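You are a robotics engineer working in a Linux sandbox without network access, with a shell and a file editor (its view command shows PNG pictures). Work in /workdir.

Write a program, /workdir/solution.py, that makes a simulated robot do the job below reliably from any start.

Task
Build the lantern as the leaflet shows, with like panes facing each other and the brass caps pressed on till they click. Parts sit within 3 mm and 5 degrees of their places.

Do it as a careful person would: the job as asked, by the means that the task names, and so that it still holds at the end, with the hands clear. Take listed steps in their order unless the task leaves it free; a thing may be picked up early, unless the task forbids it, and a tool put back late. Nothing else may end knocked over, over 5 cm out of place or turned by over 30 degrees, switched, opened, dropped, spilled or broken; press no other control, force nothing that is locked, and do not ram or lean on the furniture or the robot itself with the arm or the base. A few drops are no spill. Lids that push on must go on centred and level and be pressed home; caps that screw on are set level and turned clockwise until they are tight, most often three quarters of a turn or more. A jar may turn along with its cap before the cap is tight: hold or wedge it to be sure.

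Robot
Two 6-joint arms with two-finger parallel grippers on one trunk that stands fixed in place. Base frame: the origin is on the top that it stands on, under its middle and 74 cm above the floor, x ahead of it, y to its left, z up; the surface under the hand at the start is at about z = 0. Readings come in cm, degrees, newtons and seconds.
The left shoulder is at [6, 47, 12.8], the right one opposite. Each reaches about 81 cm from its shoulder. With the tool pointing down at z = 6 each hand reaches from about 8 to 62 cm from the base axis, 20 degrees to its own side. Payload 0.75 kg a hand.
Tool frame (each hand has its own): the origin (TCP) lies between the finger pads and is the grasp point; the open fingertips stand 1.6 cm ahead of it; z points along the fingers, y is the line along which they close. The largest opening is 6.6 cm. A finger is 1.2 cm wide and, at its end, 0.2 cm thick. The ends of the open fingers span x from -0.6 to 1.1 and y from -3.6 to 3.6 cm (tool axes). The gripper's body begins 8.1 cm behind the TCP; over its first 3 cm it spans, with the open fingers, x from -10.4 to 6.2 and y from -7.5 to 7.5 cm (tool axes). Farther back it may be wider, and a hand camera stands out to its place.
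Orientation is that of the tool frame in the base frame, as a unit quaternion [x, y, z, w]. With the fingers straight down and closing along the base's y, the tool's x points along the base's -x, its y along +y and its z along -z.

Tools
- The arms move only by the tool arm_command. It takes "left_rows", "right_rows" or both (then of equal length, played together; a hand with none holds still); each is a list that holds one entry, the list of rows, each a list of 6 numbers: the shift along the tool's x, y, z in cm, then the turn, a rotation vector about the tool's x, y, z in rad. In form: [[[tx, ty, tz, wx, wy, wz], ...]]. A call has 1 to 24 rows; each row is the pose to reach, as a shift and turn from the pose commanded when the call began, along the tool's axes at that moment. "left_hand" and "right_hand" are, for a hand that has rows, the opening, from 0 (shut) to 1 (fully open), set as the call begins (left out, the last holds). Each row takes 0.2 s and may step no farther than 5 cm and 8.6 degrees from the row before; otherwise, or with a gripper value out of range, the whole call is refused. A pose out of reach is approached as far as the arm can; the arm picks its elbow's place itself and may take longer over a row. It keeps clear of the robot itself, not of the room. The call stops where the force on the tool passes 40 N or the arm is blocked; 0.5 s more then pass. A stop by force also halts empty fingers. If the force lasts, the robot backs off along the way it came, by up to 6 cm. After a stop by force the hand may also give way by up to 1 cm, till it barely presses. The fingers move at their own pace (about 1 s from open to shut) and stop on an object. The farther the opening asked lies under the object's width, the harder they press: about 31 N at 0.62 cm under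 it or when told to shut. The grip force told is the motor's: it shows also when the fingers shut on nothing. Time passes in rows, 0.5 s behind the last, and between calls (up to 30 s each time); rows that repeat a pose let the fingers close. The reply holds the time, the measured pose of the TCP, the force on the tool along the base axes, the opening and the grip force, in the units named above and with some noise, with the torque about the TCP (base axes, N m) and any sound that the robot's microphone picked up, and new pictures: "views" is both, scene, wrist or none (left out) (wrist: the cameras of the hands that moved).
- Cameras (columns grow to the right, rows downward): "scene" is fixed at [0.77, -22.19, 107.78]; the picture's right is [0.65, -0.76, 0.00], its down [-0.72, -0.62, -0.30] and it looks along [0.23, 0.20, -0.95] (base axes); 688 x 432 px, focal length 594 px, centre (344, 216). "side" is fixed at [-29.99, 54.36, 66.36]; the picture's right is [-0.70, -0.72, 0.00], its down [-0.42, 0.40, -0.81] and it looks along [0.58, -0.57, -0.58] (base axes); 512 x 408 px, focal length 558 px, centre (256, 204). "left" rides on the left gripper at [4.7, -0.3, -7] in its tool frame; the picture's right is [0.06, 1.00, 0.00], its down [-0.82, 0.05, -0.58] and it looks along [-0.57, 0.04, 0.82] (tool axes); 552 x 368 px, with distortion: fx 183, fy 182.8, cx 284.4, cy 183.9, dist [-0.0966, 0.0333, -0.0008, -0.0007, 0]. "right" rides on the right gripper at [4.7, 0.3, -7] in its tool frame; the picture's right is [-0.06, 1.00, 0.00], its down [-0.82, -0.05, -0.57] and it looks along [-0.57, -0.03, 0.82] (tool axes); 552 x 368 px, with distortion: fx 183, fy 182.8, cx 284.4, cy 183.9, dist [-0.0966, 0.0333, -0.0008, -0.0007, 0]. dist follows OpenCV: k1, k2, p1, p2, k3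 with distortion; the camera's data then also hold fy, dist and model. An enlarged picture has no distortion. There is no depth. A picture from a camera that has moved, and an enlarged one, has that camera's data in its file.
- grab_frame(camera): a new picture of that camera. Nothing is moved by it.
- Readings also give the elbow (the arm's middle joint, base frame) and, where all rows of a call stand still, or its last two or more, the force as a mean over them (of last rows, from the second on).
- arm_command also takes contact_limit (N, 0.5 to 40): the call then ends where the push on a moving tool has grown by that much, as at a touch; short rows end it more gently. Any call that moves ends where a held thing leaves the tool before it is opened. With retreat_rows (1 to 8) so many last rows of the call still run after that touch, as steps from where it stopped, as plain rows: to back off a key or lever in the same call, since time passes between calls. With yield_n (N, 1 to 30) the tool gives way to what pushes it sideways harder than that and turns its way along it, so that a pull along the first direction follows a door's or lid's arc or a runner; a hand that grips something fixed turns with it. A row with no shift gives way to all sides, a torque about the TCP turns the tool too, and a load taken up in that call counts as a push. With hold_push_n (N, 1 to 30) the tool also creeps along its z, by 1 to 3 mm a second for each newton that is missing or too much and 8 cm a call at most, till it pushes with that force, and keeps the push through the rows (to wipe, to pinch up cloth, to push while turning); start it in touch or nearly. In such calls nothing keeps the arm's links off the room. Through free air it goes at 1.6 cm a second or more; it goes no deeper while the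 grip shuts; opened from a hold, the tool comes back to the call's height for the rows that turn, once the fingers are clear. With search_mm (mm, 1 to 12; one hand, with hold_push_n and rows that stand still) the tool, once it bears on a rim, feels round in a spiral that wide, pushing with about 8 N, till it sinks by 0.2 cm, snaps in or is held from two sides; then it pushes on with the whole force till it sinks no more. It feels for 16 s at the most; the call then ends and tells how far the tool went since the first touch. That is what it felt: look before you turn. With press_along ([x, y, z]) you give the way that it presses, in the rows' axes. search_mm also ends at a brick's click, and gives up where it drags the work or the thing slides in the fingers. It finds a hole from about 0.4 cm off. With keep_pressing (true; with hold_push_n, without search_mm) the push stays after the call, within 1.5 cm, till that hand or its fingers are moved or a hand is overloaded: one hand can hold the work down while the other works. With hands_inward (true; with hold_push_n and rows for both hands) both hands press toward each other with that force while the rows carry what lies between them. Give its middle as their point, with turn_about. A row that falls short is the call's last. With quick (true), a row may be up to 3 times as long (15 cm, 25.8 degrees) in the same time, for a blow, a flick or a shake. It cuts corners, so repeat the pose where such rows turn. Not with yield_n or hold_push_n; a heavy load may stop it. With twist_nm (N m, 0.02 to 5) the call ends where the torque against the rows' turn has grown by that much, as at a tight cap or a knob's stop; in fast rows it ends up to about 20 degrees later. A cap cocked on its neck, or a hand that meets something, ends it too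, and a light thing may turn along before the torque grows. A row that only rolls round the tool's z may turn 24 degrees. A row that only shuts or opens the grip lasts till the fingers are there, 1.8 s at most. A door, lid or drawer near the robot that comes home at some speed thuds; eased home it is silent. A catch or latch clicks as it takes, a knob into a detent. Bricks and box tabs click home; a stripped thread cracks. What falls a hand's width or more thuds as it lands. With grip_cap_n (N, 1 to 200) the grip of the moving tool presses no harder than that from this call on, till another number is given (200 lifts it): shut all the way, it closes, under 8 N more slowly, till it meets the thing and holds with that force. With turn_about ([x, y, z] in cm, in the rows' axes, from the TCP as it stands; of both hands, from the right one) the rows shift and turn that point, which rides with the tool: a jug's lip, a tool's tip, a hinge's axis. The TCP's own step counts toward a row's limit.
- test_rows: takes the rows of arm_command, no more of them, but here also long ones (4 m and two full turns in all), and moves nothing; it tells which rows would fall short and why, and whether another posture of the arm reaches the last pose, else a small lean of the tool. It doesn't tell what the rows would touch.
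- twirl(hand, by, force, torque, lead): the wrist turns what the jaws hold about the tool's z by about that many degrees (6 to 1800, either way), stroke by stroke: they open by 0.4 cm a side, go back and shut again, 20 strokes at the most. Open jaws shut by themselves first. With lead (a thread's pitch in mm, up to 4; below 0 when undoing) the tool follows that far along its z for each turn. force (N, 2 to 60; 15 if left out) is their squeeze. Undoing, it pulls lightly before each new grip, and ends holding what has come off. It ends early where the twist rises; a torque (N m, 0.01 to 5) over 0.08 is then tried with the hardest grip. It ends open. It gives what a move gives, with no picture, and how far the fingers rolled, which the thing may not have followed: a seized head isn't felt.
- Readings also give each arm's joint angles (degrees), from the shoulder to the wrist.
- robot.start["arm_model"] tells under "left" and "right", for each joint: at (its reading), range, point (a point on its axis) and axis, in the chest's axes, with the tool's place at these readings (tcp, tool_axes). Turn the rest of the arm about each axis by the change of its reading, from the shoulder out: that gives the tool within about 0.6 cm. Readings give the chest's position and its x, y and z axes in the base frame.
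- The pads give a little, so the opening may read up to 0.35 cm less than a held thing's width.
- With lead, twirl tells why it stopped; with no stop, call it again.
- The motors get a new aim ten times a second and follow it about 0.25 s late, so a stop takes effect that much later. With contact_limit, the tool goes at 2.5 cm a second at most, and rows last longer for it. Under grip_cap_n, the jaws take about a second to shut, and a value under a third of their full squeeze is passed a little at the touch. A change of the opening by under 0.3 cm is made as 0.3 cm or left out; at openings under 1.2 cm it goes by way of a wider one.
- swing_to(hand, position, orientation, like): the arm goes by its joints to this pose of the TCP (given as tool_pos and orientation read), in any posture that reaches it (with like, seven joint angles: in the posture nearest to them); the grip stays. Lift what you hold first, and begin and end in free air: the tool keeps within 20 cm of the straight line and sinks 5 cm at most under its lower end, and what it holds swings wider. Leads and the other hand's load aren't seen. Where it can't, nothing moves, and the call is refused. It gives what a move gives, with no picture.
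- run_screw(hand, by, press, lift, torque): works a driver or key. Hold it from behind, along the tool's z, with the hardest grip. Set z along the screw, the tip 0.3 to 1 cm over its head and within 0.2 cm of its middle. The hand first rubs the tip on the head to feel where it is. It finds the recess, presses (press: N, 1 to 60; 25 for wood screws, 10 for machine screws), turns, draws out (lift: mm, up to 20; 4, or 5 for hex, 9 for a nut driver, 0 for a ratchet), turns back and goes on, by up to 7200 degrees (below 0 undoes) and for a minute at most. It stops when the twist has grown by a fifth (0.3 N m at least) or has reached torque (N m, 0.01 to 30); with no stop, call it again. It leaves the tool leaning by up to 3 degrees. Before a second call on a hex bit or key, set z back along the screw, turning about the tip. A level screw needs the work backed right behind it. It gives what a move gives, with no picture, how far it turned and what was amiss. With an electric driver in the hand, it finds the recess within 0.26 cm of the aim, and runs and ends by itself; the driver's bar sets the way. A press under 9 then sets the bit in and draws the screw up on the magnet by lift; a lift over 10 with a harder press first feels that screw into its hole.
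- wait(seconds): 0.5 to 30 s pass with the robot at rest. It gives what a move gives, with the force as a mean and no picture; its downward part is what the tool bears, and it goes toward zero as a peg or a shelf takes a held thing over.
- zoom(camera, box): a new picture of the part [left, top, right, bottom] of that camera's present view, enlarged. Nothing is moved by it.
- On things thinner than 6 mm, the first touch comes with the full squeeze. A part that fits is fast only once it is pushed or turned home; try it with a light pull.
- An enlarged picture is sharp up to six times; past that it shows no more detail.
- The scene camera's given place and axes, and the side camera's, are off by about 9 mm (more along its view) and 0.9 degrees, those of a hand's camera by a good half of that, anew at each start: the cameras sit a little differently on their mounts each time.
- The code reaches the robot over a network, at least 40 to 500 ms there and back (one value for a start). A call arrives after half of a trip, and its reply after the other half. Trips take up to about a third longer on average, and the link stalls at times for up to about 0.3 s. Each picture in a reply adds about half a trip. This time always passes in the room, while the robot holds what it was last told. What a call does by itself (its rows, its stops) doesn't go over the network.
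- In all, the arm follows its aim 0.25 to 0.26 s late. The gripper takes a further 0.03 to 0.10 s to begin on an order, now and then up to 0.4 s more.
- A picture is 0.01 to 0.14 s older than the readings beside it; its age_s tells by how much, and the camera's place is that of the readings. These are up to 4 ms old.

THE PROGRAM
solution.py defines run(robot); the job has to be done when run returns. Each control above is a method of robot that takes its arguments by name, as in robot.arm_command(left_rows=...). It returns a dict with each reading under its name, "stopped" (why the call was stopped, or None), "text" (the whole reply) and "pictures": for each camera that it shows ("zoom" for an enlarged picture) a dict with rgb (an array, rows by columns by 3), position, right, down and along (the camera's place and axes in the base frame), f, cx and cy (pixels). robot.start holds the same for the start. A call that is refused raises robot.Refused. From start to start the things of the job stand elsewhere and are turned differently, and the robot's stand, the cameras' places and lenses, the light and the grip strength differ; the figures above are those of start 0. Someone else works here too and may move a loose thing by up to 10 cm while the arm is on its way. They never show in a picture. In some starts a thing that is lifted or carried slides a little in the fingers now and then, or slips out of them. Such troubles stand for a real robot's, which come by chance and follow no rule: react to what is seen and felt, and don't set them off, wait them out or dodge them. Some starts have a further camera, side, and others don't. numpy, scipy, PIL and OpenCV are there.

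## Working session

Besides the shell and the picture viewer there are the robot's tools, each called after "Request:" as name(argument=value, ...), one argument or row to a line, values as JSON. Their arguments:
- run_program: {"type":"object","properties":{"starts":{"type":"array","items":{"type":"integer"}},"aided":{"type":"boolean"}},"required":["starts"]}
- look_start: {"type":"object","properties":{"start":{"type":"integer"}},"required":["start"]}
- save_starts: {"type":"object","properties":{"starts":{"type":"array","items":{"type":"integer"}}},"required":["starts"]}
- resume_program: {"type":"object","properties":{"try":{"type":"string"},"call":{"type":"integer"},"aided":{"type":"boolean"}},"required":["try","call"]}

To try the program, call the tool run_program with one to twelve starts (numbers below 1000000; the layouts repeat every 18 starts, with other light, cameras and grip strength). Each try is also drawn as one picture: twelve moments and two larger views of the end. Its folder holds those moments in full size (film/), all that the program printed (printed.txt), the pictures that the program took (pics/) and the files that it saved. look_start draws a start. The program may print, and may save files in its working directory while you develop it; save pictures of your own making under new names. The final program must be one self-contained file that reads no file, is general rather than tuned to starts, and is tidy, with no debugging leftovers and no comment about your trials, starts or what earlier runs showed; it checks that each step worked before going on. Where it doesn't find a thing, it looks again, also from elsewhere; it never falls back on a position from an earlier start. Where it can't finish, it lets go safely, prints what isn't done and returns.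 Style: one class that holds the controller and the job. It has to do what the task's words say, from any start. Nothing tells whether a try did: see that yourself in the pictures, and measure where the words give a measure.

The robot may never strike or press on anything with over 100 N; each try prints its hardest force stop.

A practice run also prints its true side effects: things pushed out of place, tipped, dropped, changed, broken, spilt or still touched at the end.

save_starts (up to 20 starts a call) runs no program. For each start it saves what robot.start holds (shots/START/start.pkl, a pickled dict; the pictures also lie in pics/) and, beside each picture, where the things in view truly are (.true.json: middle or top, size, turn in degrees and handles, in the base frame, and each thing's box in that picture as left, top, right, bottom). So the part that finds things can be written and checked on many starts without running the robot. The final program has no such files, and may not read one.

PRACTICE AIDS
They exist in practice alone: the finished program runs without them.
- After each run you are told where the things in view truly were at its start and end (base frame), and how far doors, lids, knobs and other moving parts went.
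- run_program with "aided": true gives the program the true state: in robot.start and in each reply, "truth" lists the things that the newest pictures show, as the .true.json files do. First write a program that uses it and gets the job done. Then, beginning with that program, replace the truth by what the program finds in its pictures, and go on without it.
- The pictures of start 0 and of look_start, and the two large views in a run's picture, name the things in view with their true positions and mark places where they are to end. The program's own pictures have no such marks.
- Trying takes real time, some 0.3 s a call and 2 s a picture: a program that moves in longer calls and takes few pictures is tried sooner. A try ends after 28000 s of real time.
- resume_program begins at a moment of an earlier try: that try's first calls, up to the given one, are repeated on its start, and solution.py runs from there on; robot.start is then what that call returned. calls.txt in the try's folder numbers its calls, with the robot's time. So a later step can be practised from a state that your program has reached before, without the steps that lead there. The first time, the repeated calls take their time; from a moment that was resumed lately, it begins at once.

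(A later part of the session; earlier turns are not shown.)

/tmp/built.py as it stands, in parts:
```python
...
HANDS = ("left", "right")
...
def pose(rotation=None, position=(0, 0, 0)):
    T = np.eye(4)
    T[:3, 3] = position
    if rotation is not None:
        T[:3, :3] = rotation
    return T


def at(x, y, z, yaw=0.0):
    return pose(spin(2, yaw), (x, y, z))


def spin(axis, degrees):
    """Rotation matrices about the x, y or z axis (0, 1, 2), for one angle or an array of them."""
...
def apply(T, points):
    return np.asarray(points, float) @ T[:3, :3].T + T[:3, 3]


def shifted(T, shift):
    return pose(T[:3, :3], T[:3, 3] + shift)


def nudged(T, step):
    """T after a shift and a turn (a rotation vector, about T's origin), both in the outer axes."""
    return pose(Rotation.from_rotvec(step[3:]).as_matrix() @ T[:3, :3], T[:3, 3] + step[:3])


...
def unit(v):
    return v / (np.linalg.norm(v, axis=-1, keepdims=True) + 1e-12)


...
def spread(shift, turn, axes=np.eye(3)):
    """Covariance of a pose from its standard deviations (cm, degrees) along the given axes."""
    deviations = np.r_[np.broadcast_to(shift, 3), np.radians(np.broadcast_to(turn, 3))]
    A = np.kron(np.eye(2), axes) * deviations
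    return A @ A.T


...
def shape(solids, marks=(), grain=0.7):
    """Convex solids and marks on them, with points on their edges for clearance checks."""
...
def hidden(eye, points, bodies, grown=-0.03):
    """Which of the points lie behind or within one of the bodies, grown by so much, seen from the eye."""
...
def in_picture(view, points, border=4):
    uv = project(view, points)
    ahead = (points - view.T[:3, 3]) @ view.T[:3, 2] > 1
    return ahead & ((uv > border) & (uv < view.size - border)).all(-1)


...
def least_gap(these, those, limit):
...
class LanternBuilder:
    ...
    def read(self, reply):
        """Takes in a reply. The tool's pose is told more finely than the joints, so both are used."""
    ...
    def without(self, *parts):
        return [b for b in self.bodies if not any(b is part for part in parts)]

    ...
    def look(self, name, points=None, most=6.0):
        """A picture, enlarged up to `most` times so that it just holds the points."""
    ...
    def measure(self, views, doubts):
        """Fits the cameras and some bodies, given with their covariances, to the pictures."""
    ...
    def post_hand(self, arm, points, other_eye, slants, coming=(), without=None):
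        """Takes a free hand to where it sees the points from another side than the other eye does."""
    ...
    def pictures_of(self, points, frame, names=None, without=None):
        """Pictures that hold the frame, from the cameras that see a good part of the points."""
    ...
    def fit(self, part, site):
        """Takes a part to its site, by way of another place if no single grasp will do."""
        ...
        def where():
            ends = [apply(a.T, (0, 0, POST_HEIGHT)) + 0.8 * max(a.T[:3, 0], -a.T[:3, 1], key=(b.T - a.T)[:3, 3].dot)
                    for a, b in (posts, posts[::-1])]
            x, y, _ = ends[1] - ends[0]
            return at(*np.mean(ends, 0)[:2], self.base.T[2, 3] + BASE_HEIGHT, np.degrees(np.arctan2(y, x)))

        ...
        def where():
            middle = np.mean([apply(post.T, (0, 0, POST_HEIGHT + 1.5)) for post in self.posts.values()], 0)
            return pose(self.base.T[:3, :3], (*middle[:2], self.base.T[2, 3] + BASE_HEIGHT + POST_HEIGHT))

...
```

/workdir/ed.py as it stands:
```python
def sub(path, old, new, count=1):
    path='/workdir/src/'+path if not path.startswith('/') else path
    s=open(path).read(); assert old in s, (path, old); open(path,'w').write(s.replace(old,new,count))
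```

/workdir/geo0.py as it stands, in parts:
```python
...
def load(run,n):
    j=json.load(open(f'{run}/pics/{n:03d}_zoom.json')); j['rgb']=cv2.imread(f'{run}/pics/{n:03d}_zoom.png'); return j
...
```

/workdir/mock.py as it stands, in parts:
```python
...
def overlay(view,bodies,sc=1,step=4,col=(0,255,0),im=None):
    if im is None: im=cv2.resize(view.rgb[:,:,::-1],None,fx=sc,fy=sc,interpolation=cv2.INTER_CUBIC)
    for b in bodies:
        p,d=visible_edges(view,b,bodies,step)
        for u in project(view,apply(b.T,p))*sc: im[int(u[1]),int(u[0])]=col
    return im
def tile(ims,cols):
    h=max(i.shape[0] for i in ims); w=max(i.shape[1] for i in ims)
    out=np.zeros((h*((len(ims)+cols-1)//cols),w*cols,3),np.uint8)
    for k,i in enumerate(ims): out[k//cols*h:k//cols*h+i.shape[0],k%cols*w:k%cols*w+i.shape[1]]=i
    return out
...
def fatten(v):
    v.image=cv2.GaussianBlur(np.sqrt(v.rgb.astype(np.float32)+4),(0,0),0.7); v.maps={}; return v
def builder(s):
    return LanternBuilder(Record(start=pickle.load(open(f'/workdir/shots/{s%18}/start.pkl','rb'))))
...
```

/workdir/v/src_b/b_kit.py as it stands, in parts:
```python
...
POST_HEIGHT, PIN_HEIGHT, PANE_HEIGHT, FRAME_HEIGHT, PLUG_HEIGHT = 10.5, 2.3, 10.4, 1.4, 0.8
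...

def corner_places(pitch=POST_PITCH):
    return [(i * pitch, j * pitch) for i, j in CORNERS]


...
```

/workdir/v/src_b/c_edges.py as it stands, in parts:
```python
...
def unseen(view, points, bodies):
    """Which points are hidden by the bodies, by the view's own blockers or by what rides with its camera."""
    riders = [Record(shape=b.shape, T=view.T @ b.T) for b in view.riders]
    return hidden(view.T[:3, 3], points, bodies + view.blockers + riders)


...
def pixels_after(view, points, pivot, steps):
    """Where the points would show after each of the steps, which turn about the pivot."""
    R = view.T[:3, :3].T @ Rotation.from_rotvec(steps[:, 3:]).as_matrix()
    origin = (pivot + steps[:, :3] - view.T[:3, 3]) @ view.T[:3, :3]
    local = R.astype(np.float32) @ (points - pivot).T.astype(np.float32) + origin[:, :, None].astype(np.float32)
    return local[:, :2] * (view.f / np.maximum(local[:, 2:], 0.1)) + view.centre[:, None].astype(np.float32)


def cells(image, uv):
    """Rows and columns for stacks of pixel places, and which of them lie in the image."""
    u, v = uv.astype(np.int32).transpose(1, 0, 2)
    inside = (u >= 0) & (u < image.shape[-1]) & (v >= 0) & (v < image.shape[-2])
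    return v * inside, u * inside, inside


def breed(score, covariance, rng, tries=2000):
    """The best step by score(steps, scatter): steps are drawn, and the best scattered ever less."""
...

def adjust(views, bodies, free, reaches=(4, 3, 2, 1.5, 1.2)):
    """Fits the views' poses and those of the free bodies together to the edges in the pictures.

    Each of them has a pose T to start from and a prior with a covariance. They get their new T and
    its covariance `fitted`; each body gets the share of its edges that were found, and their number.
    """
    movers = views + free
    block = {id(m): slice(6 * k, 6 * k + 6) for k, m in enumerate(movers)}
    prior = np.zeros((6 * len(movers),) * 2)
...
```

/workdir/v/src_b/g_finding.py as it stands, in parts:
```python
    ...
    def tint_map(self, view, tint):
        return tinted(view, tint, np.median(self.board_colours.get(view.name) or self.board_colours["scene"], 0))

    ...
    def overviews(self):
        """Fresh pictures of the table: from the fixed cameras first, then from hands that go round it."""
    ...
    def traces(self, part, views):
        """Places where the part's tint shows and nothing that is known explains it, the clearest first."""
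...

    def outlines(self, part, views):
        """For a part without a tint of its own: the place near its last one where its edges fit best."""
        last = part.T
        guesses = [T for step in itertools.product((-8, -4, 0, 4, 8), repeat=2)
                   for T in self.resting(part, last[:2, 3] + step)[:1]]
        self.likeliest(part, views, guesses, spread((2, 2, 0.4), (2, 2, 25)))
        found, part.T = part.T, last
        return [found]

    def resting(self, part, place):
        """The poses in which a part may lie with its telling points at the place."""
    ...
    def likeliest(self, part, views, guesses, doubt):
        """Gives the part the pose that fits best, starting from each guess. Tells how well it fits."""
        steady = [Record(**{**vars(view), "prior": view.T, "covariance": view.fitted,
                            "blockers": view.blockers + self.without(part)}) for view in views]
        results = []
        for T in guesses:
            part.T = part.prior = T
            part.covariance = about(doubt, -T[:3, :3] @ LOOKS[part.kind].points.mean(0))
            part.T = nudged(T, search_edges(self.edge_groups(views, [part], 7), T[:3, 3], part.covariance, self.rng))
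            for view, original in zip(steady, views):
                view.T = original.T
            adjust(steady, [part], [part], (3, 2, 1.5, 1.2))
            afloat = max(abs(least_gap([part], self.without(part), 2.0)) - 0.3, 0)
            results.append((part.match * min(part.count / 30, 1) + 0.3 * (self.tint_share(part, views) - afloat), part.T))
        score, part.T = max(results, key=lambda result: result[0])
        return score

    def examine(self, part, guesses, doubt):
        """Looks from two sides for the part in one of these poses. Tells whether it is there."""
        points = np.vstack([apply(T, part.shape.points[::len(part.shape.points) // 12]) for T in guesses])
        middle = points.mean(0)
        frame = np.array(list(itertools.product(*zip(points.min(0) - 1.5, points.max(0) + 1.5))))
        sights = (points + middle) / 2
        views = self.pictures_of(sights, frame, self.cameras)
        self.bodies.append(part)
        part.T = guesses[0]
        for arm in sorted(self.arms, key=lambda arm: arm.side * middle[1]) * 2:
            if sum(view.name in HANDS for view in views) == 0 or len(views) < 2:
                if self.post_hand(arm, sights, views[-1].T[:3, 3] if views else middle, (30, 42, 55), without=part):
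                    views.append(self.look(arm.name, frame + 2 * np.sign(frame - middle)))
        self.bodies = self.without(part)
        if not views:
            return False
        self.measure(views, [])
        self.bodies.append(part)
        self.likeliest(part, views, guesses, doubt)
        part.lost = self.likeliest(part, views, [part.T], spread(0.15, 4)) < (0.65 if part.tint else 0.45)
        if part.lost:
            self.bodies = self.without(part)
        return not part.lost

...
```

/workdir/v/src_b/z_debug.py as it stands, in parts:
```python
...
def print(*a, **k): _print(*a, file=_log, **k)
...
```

View /workdir/v/pv.png

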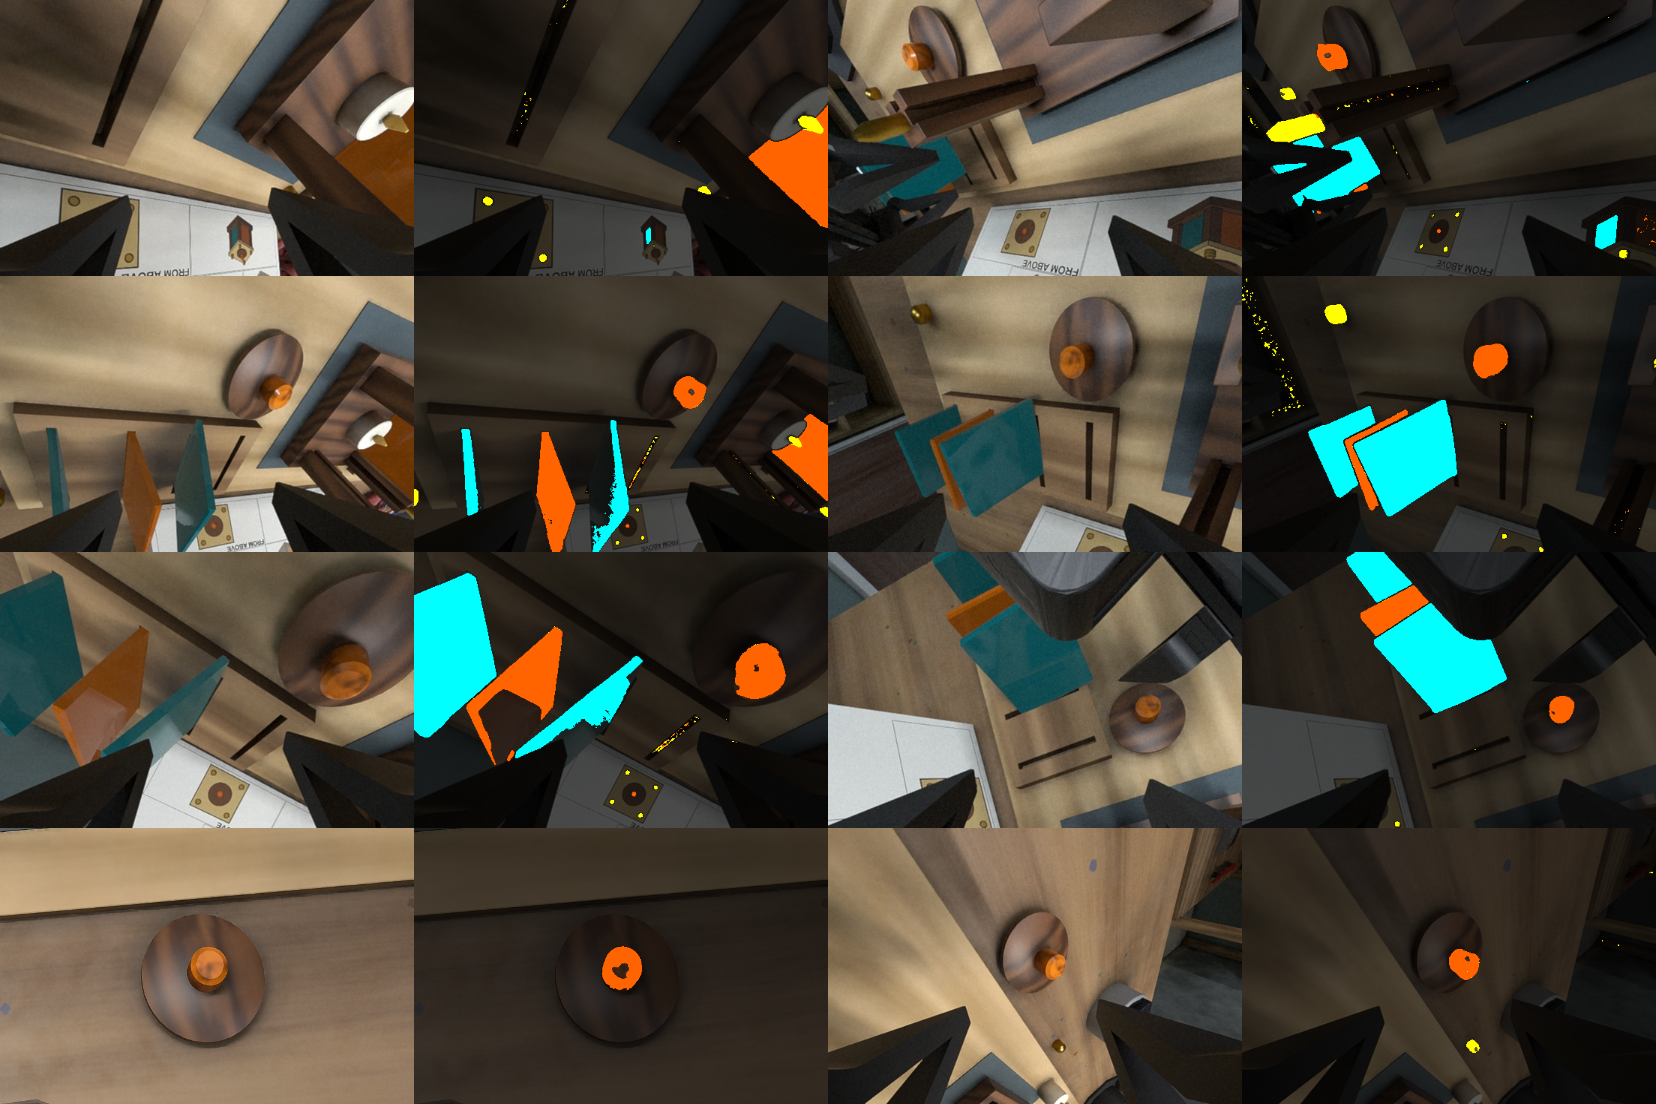

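```bash
cd /workdir; cat ed.py; rm -rf v/src_c; cp -r src v/src_c; cat > /tmp/e.py <<'E'
from ed import sub
sub('c_edges.py','''def adjust(views''','''def search_silhouette(charts, T, covariance, rng):
    """The pose near T in which a pane best covers its charts: views with how much each cell speaks for it."""
    face = np.array([(x, 0.25 * (-1) ** (i + k), z) for i, x in enumerate(np.linspace(-3.8, 3.8, 7))
                     for k, z in enumerate(np.linspace(0.55, PANE_HEIGHT - 0.55, 8))])
    middle = apply(T, face.mean(0))

    def score(steps, scatter):
        normals, total = Rotation.from_rotvec(steps[:, 3:]).apply(T[:3, 1]), 1
        for view, chart in charts:
            row, column, inside = cells(chart, pixels_after(view, apply(T, face), middle, steps) / 4)
            total += (chart[row, column] * inside).mean(1) * (abs(normals @ unit(middle - view.T[:3, 3])) + 0.1)
        return np.maximum(total, 0)

    step = breed(score, covariance, rng)
    return shifted(nudged(pose(None, middle), step) @ shifted(T, -middle), 0), score(step[None], 0)[0]


def adjust(views''')
sub('g_finding.py','''    def outlines(self''','''    def silhouettes(self, pane, views, place):
        """The poses near a place in which a pane best covers what shows of its tint."""
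        others, charts = [b for b in self.without(pane) if b.kind not in ("table", "board", "robot")], []
        for view in views:
            found = self.tint_map(view, pane.tint)[2::4, 2::4]
            uv = 4 * np.argwhere(found | True)[:, ::-1] + 2
            far = apply(view.T, 200 * np.c_[(uv - view.centre) / view.f, np.ones(len(uv))])
            chart = np.where(found.ravel(), 1, 0.7 * (unseen(view, far, others) - 1))
            chart[hidden(view.T[:3, 3], far, [b for b in others if b.tint == pane.tint], 0.3)] = 0
            charts.append((view, chart.reshape(found.shape).astype(np.float32)))
        starts = [pose(spin(2, heading) @ spin(0, tilt), (*place, 5)) @ at(0, 0, -PANE_HEIGHT / 2)
                  for heading in SQUARE for tilt in (30, 90)]
        for doubt in (spread(2.5, 25), spread(0.6, 6)):
            fits = sorted((search_silhouette(charts, T, doubt, self.rng) for T in starts), key=lambda fit: -fit[1])
            starts = [T @ flip(turn) for T, _ in fits[:3] for turn in (0, 90)]
        return [T if T[2, 2] > 0 else T @ flip(180) for T, _ in fits[:4]]

    def outlines(self''')
sub('b_kit.py','''def corner_places(''','''def flip(degrees):
    """A pane's turn in its own plane, about its middle."""
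    return pose(spin(1, degrees), (0, 0, PANE_HEIGHT / 2)) @ at(0, 0, -PANE_HEIGHT / 2)


def corner_places(''')
E
python3 /tmp/e.py
cat > t15.py <<'E'
from mock import *
me=builder(0); ims=[]
for f in sys.argv[1:]:
    D=pickle.load(open('runs/036_start216/ov/like%s.pkl'%f,'rb'))
    views=[fatten(v) for v in D['views']]; me.bodies=D['bodies']; me.board_colours=D['colours']; part=D['part']
    place=np.mean([apply(T,part.shape.centre) for T in D['guesses']],0)[:2]
    t0=time.time(); G=me.silhouettes(part,views,place); t1=time.time()
    s=me.likeliest(part,views,G,spread((0.6,0.6,0.3),(7,7,12))); s=me.likeliest(part,views,[part.T],spread(0.15,4))
    print(f,[v.name for v in views],place,'sil',apply(G[0],part.shape.centre),G[0][:3,1],'fit %.2f'%s,apply(part.T,part.shape.centre),part.T[:3,1],part.T[:3,2],'%.1f %.1f'%(t1-t0,time.time()-t1))
    for v in views[:2]: ims.append(cv2.resize(overlay(v,[part],step=1,col=(0,0,255)),(414,276),interpolation=cv2.INTER_AREA))
cv2.imwrite('v/pv.png',tile(ims,4))
E
python3 t15.py 100 103 106 109 112 125 128 131 134 137 150 153 156 159 162
```

```text
def sub(path, old, new, count=1):
    path='/workdir/src/'+path if not path.startswith('/') else path
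    s=open(path).read(); assert old in s, (path, old); open(path,'w').write(s.replace(old,new,count))
100 ['right', 'left'] [10.25 -9.25] sil [  8.46 -16.08   7.55] [-0.5   0.04  0.87] fit -0.11 [  6.61 -15.44   6.94] [-0.1  -0.14  0.99] [ 0.13 -0.98 -0.12] 0.7 1.2
103 ['right', 'left'] [13.25 -9.75] sil [  8.04 -15.12   8.73] [-0.37 -0.23  0.9 ] fit 0.26 [  5.62 -16.67   7.43] [-0.36 -0.2   0.91] [-0.15  0.98  0.15] 1.4 1.3
106 ['scene', 'side', 'right'] [ 7.25 -9.75] sil [ 10.43 -11.98   0.18] [-0.27 -0.73  0.62] fit -0.10 [  9.29 -11.42  -1.07] [ 0.25 -0.97  0.04] [0.2  0.09 0.97] 2.2 1.4
109 ['right', 'left'] [  3.75 -21.25] sil [  5.32 -22.53   8.83] [0.22 0.59 0.78] fit 0.63 [  4.42 -20.08   7.58] [0.05 0.7  0.71] [ 0.21 -0.7   0.68] 1.4 1.4
112 ['right', 'left'] [  7.25 -15.25] sil [  6.17 -25.12   5.28] [-0.48  0.86  0.17] fit 0.42 [  5.84 -25.17   5.44] [-0.35  0.89  0.3 ] [0.9  0.24 0.35] 1.3 0.6
125 ['right', 'left'] [  3.75 -23.25] sil [  6.96 -24.55   7.09] [-0.58  0.25  0.77] fit 0.46 [  7.14 -23.63   8.8 ] [-0.41  0.64  0.65] [0.89 0.44 0.13] 1.5 1.2
128 ['right', 'left'] [  6.75 -22.25] sil [  6.85 -24.56   6.96] [-0.67  0.21  0.71] fit 0.43 [  5.72 -24.7    7.13] [-0.52  0.43  0.73] [0.85 0.32 0.42] 1.1 1.1
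131 ['right', 'left'] [  6.25 -25.25] sil [  6.83 -24.32   7.24] [-0.69  0.29  0.67] fit 0.45 [  7.22 -24.45   7.26] [-0.49  0.32  0.81] [0.86 0.33 0.39] 1.7 1.4
134 ['right', 'left'] [  9.25 -20.25] sil [  6.36 -24.59   6.74] [ 0.75  0.01 -0.66] fit 0.47 [  5.49 -24.73   7.06] [ 0.54 -0.41 -0.73] [0.84 0.33 0.44] 1.0 1.4
137 ['scene', 'right'] [  0.75 -23.75] sil [  6.56 -23.48   7.33] [-0.45 -0.17  0.88] fit 0.76 [  6.1  -23.92   7.28] [0.   0.96 0.26] [ 0.11 -0.26  0.96] 1.6 1.3
150 ['right', 'left'] [  5.75 -22.75] sil [  6.13 -26.83   3.4 ] [-0.33  0.28  0.9 ] fit 0.39 [  6.6  -26.37   3.85] [-0.38  0.41  0.83] [ 0.9  -0.03  0.43] 1.8 1.2
153 ['right', 'left'] [  8.75 -22.25] sil [  6.97 -26.82   2.9 ] [-0.56  0.21  0.8 ] fit 0.31 [  8.18 -28.68   2.48] [-0.33  0.13  0.94] [ 0.37 -0.89  0.26] 1.7 0.8
156 ['scene', 'right'] [  2.75 -22.25] sil [  6.94 -22.32   6.61] [-0.39 -0.55  0.74] fit 0.48 [  7.42 -21.98   6.16] [-0.38 -0.18  0.91] [ 0.81 -0.53  0.24] 0.8 1.0
159 ['right', 'left'] [  7.75 -25.25] sil [  7.5  -26.03   3.15] [-0.24  0.7   0.67] fit 0.34 [  6.23 -26.67   3.89] [-0.33  0.51  0.79] [0.89 0.46 0.08] 0.8 0.5
162 ['scene', 'side', 'right'] [ 18.25 -28.75] sil [ 10.42 -23.89   5.34] [ 0.1  -0.21  0.97] fit 0.33 [ 10.39 -23.25   5.43] [0.19 0.01 0.98] [-0.01  1.   -0.01] 1.7 2.1
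```

View /workdir/v/pv.png

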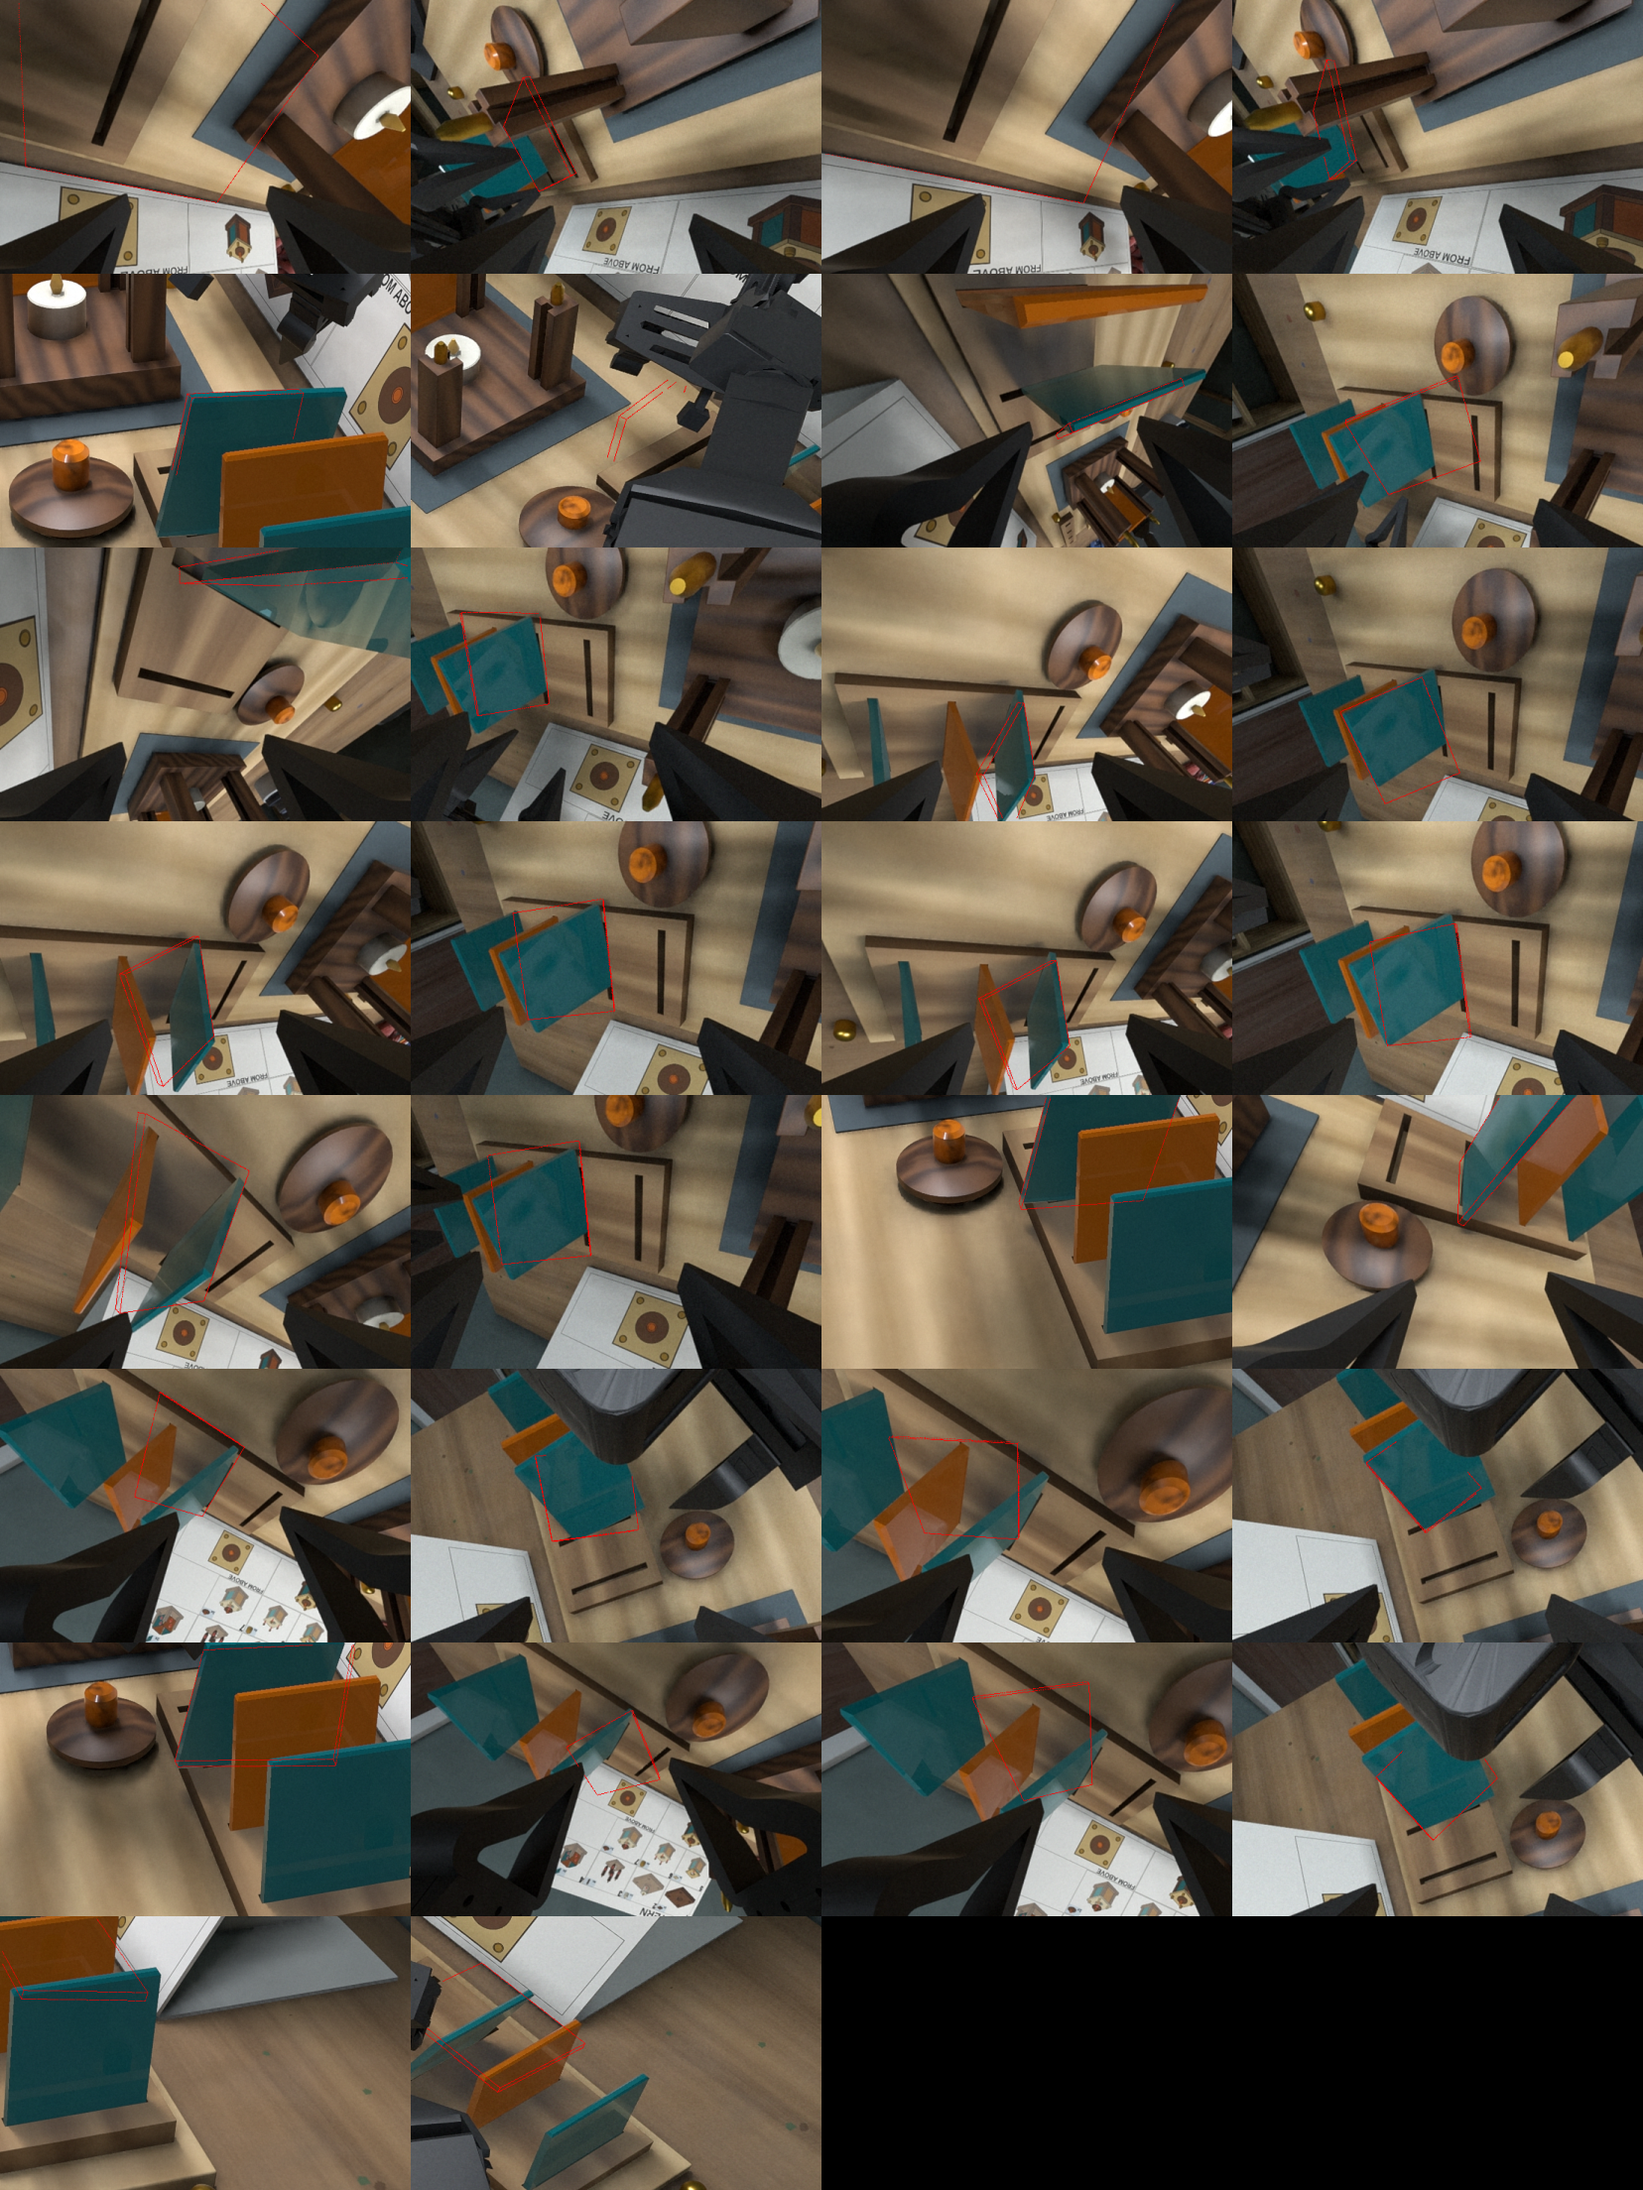

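```bash
cd /workdir; cat > /tmp/e.py <<'E'
from ed import sub
sub('g_finding.py','''            far = apply(view.T, 200 * np.c_[(uv - view.centre) / view.f, np.ones(len(uv))])
''','''            rays = np.c_[(uv - view.centre) / view.f, np.ones(len(uv))] @ view.T[:3, :3].T
            far = view.T[:3, 3] + rays * (view.T[2, 3] - 0.5) / np.maximum(-rays[:, 2:], 0.2)
''')
sub('c_edges.py','''    return shifted(nudged(pose(None, middle), step) @ shifted(T, -middle), 0), score(step[None], 0)[0]''','''    return nudged(at(*middle), step) @ shifted(T, -middle), score(step[None], 0)[0]''')
E
python3 /tmp/e.py; python3 t15.py 100 103 106 109 112 125 128 131 134 137 150 153 156 159 162
```

```text
100 ['right', 'left'] [10.25 -9.25] sil [  8.07 -10.35  13.93] [-0.46  0.1   0.88] fit 0.37 [ 9.24 -9.55 13.62] [-0.59  0.22  0.78] [-0.15 -0.97  0.17] 1.5 1.7
103 ['right', 'left'] [13.25 -9.75] sil [18.07 -5.39  7.86] [-0.07  0.12  0.99] fit 0.24 [18.2  -5.29  8.14] [-0.4   0.09  0.91] [-0.03 -1.    0.09] 1.6 1.4
106 ['scene', 'side', 'right'] [ 7.25 -9.75] sil [  7.   -19.69   4.73] [ 0.01 -0.99 -0.11] fit 0.80 [  7.42 -20.02   5.58] [0.04 0.94 0.34] [ 0.07 -0.34  0.94] 2.5 1.9
109 ['right', 'left'] [  3.75 -21.25] sil [  5.54 -22.92   9.77] [0.14 0.71 0.69] fit 0.27 [  4.9  -21.43   8.99] [0.05 0.69 0.72] [ 0.23 -0.71  0.67] 1.6 1.6
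112 ['right', 'left'] [  7.25 -15.25] sil [  6.92 -25.09   7.  ] [-0.2   0.92  0.34] fit 0.63 [  6.81 -25.77   6.89] [-0.44  0.85  0.28] [ 0.04 -0.29  0.96] 1.3 1.0
125 ['right', 'left'] [  3.75 -23.25] sil [  8.65 -27.9    2.65] [ 0.22 -0.91 -0.36] fit 0.12 [  8.7  -28.42   2.85] [ 0.21 -0.94 -0.27] [-0.97 -0.22  0.04] 1.3 1.0
128 ['right', 'left'] [  6.75 -22.25] sil [  9.44 -28.13   3.96] [ 0.35 -0.87 -0.35] fit 0.36 [  8.69 -28.39   3.92] [ 0.15 -0.95 -0.27] [-0.98 -0.18  0.09] 1.6 1.0
131 ['right', 'left'] [  6.25 -25.25] sil [  9.97 -28.47   3.95] [-0.28  0.87  0.42] fit 0.24 [ 10.42 -29.31   4.32] [-0.13  0.95  0.28] [ 0.11 -0.27  0.96] 0.8 0.5
134 ['right', 'left'] [  9.25 -20.25] sil [  9.02 -28.23   2.39] [-0.22  0.93  0.3 ] fit 0.07 [  9.3  -27.44   3.97] [-0.01  0.97  0.25] [ 0.1  -0.25  0.96] 0.7 0.5
137 ['scene', 'right'] [  0.75 -23.75] sil [  5.63 -24.38   7.42] [0.06 0.95 0.31] fit 0.86 [  6.17 -24.1    7.92] [0.   0.97 0.26] [ 0.11 -0.26  0.96] 0.8 0.8
150 ['right', 'left'] [  5.75 -22.75] sil [  7.42 -26.51   5.3 ] [-0.02  0.67  0.74] fit 0.40 [  6.85 -25.77   5.93] [0.03 0.69 0.73] [-1.   -0.03  0.08] 0.7 0.6
153 ['right', 'left'] [  8.75 -22.25] sil [  6.74 -26.22   4.23] [0.05 0.56 0.82] fit 0.23 [  6.94 -26.11   4.83] [0.21 0.61 0.76] [-0.96 -0.01  0.27] 0.7 0.5
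156 ['scene', 'right'] [  2.75 -22.25] sil [  6.   -24.25   7.92] [ 0.3   0.95 -0.1 ] fit 0.46 [  6.32 -24.49   7.94] [ 0.39  0.92 -0.06] [ 0.21 -0.03  0.98] 0.8 0.6
159 ['right', 'left'] [  7.75 -25.25] sil [  7.26 -25.87   5.59] [0.05 0.78 0.63] fit 0.62 [  7.55 -25.5    5.69] [-0.31 -0.93 -0.22] [ 0.12 -0.26  0.96] 0.7 0.7
162 ['scene', 'side', 'right'] [ 18.25 -28.75] sil [ 14.9  -24.13  10.65] [0.04 0.47 0.88] fit 0.46 [ 15.92 -25.15  12.27] [-0.17  0.15  0.97] [ 0.98 -0.04  0.18] 2.1 1.0
```

```bash
cd /workdir; cat > /tmp/e.py <<'E'
from ed import sub
sub('c_edges.py','''        for view, chart in charts:
            row, column, inside = cells(chart, pixels_after(view, apply(T, face), middle, steps) / 4)
            total += (chart[row, column] * inside).mean(1) * (abs(normals @ unit(middle - view.T[:3, 3])) + 0.1)
''','''        for view, chart in charts:
            row, column, inside = cells(chart, pixels_after(view, points, middle, steps) / 4)
            sights = middle + steps[:, :3] - view.T[:3, 3]
            area = (abs((normals * unit(sights)).sum(1)) + 0.1) / ((sights ** 2).sum(1) + 100)
            total += (chart[row, column] * inside).mean(1) * area
''')
sub('c_edges.py','''    face = np.array([(x, 0.25 * (-1) ** (i + k), z) for i, x in enumerate(np.linspace(-3.8, 3.8, 7))
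                     for k, z in enumerate(np.linspace(0.55, PANE_HEIGHT - 0.55, 8))])
    middle = apply(T, face.mean(0))
''','''    points = apply(T, [(x, 0.25 * (-1) ** (i + k), z) for i, x in enumerate(np.linspace(-3.8, 3.8, 7))
                       for k, z in enumerate(np.linspace(0.55, PANE_HEIGHT - 0.55, 8))])
    middle = points.mean(0)
''')
sub('g_finding.py','''            charts.append((view, chart.reshape(found.shape).astype(np.float32)))''','''            charts.append((view, chart.reshape(found.shape) * ((view.T[:3, 3] - (*place, 5)) ** 2).sum()))''')
E
python3 /tmp/e.py; python3 t15.py 100 103 106 109 112 125 128 131 134 137 150 153 156 159 162
```

```text
100 ['right', 'left'] [10.25 -9.25] sil [  7.76 -10.91  13.34] [-0.4   0.26  0.88] fit 0.38 [  8.23 -10.88  13.21] [-0.37  0.36  0.86] [ 0.9  -0.08  0.42] 1.2 1.0
103 ['right', 'left'] [13.25 -9.75] sil [16.63 -6.34  6.99] [0.68 0.31 0.67] fit 0.25 [14.43 -8.09  6.31] [ 0.91 -0.01  0.41] [-0.41  0.06  0.91] 0.7 1.2
106 ['scene', 'side', 'right'] [ 7.25 -9.75] sil [  7.01 -20.03   4.94] [-0.09 -0.99 -0.09] fit 0.76 [  7.35 -19.82   5.14] [-0.   -0.96 -0.27] [ 0.1  -0.27  0.96] 2.7 1.5
109 ['right', 'left'] [  3.75 -21.25] sil [  5.56 -22.92   9.79] [0.15 0.7  0.7 ] fit 0.31 [  5.02 -21.61   8.98] [0.06 0.72 0.69] [ 0.18 -0.69  0.7 ] 0.8 1.1
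112 ['right', 'left'] [  7.25 -15.25] sil [  6.76 -25.38   6.93] [-0.23  0.85  0.46] fit 0.77 [  7.08 -26.05   6.71] [-0.29  0.91  0.28] [ 0.1  -0.26  0.96] 0.8 0.6
125 ['right', 'left'] [  3.75 -23.25] sil [  5.49 -23.36   8.83] [-0.13  0.93  0.34] fit 0.59 [  6.1  -24.04   7.81] [-0.    0.96  0.26] [ 0.1  -0.26  0.96] 0.8 0.7
128 ['right', 'left'] [  6.75 -22.25] sil [  5.39 -23.46   8.64] [ 0.13 -0.95 -0.28] fit 0.60 [  6.1  -24.04   7.81] [-0.    0.96  0.26] [ 0.1  -0.26  0.96] 0.7 0.8
131 ['right', 'left'] [  6.25 -25.25] sil [  5.47 -23.49   8.86] [-0.17  0.95  0.25] fit 0.60 [  6.1  -24.03   7.79] [-0.    0.96  0.27] [ 0.11 -0.26  0.96] 0.8 0.8
134 ['right', 'left'] [  9.25 -20.25] sil [  5.48 -23.28   8.81] [-0.15  0.93  0.33] fit 0.59 [  6.09 -24.04   7.81] [0.   0.96 0.27] [ 0.1  -0.26  0.96] 0.8 0.8
137 ['scene', 'right'] [  0.75 -23.75] sil [  5.57 -24.63   7.56] [0.04 0.94 0.34] fit 0.86 [  6.17 -24.1    7.92] [0.   0.97 0.26] [ 0.11 -0.26  0.96] 1.3 1.5
150 ['right', 'left'] [  5.75 -22.75] sil [  6.73 -25.57   6.9 ] [0.13 0.82 0.56] fit 0.63 [  6.82 -25.56   6.87] [0.32 0.92 0.22] [-0.94  0.28  0.19] 1.2 0.5
153 ['right', 'left'] [  8.75 -22.25] sil [  7.01 -25.74   6.53] [0.12 0.82 0.56] fit 0.60 [  6.79 -25.37   5.96] [0.32 0.92 0.21] [-0.94  0.28  0.21] 0.6 0.5
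156 ['scene', 'right'] [  2.75 -22.25] sil [  5.91 -24.51   8.16] [ 0.4   0.91 -0.04] fit 0.50 [  6.33 -24.54   8.05] [ 0.4   0.92 -0.05] [ 0.21 -0.04  0.98] 0.7 1.1
159 ['right', 'left'] [  7.75 -25.25] sil [  7.13 -25.5    6.2 ] [0.07 0.81 0.59] fit 0.65 [  6.79 -25.34   6.2 ] [0.31 0.93 0.22] [-0.94  0.27  0.2 ] 0.8 0.7
162 ['scene', 'side', 'right'] [ 18.25 -28.75] sil [ 16.16 -23.27  10.93] [-0.18  0.59  0.79] fit 0.39 [ 16.23 -24.62  10.68] [-0.27  0.5   0.82] [-0.27 -0.86  0.44] 2.2 0.9
```

```bash
cd /workdir; cat > /tmp/e.py <<'E'
from ed import sub
sub('g_finding.py','''            afloat = max(abs(least_gap([part], self.without(part), 2.0)) - 0.3, 0)
''','''            gap = least_gap([part], self.without(part), 2.0)
            seated = any(np.linalg.norm((part.T - seat)[:3, 3]) < 0.6 for seat in part.haunts)
            afloat = 0 if seated else max(gap - 0.3, -gap - (0.9 if part.kind == "pane" else 0.3), 0)
''')
s=open('src/g_finding.py').read()
i=s.index('    def examine(')
s=s[:i]+'''    def examine(self, part, guesses, doubt, bar, again=True):
        """Looks from two sides for the part in one of these poses. Tells whether it fits better than the bar."""
        points = np.vstack([apply(T, part.shape.points[::len(part.shape.points) // 12]) for T in guesses])
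        middle, margin = points.mean(0), 4.0 if part.kind == "pane" else 1.5
        frame = np.array(list(itertools.product(*zip(points.min(0) - margin, points.max(0) + margin))))
        sights = (points + middle) / 2
        views = self.pictures_of(sights, frame, self.cameras)
        self.bodies.append(part)
        part.T = guesses[0]
        for arm in sorted(self.arms, key=lambda arm: arm.side * middle[1]) * 2:
            if sum(view.name in HANDS for view in views) == 0 or len(views) < 2:
                if self.post_hand(arm, sights, views[-1].T[:3, 3] if views else middle, (30, 42, 55), without=part):
                    views.append(self.look(arm.name, frame + 2 * np.sign(frame - middle)))
        self.bodies = self.without(part)
        if not views:
            return False
        self.measure(views, [])
        if part.kind == "pane":
            guesses, doubt = guesses + self.silhouettes(part, views, middle[:2]), spread(0.7, 7)
        self.bodies.append(part)
        self.likeliest(part, views, guesses, doubt)
        score = self.likeliest(part, views, [part.T], spread(0.15, 4))
        framed = np.mean([in_picture(view, apply(part.T, part.shape.points)).mean() for view in views]) > 0.9
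        part.lost = score < (bar if part.tint else 0.45) or again and not framed
        if part.lost:
            self.bodies = self.without(part)
        return not part.lost or again and not framed and score > 0.35 and self.examine(part, [part.T], doubt, bar, False)

    def search(self, part, guesses=(), views=()):
        """Looks for a part where it is likely to be, then all over the table. Tells whether it was found."""
        self.bodies = self.without(part)
        if any(self.examine(part, [T], spread((0.3, 0.3, 0.2), 3), 0.65) for T in guesses):
            return True
        for pictures, bar in zip(itertools.chain([views], self.overviews()), (0.65, 0.6, 0.5, 0.45)):
            if part.kind == "pane":
                trials = (self.silhouettes(part, pictures, place)[:1] for place in self.traces(part, pictures))
            elif part.tint:
                trials = (self.resting(part, place) for place in self.traces(part, pictures))
            else:
                trials = [self.outlines(part, pictures)] if pictures else []
            if any(self.examine(part, poses, spread((0.6, 0.6, 0.3), (7, 7, 12)), bar) for poses in trials):
                return True
        return False

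'''
open('src/g_finding.py','w').write(s)
E
python3 /tmp/e.py; python3 t15.py 125 137; cat t7.py | head -40
```

```text
125 ['right', 'left'] [  3.75 -23.25] sil [  5.4  -23.37   8.84] [-0.12  0.93  0.34] fit 0.71 [  6.1  -24.04   7.8 ] [-0.    0.96  0.27] [ 0.1  -0.26  0.96] 1.0 0.9
137 ['scene', 'right'] [  0.75 -23.75] sil [  5.75 -25.6    8.03] [ 0.79  0.54 -0.28] fit 0.89 [  6.1  -23.93   7.32] [0.   0.96 0.26] [ 0.11 -0.26  0.96] 0.8 0.6
exec(open('mock.py').read())
# planning only
def setup(s):
    me=builder(s); me.find_board(); b=[t for t in truths(s) if t['name']=='lantern base'][0]['centre']
    me.robot_pose[:]=inverse(at(b[0],b[1],0))
    for a in me.arms: a.q=me.home(a)
    caps=iter(me.caps)
    for t in loose(s):
        p=next(caps) if t.kind=='cap' else getattr(me,t.kind)
        if t.tilt>60: R=spin(2,t.yaw)@spin(0,t.tilt*(-1 if (s,t.kind) in((3,'cap'),) else 1))
        elif t.tilt>0: R=spin(1,-t.tilt) if t.c[0]<-9 else spin(0,t.tilt*(1 if t.c[1]<0 else -1))
        else: R=spin(2,t.yaw)
        p.T=pose(R,t.c)@at(0,0,-p.shape.centre[2]); p.lost=False; me.bodies.append(p)
    for p,c in zip(me.all_of('pane'),'abab'): p.tint=c
    def carry(part,plan,site):
        part.T=plan.goal; me.heard='snap'*bool(part.kind=='cap' and plan.goal[2,3]>10); return True
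    me.carry=carry; me.search=lambda *a,**k:False
    return me
if __name__=='__main__':
  for s in map(int,sys.argv[1:]):
    me=setup(s); print('==',s); t0=time.time()
    print([f() for f in(me.put_candle,me.stand_posts,me.slide_in_panes,me.lay_frame,me.press_on_caps,me.put_lid)],round(time.time()-t0))
```

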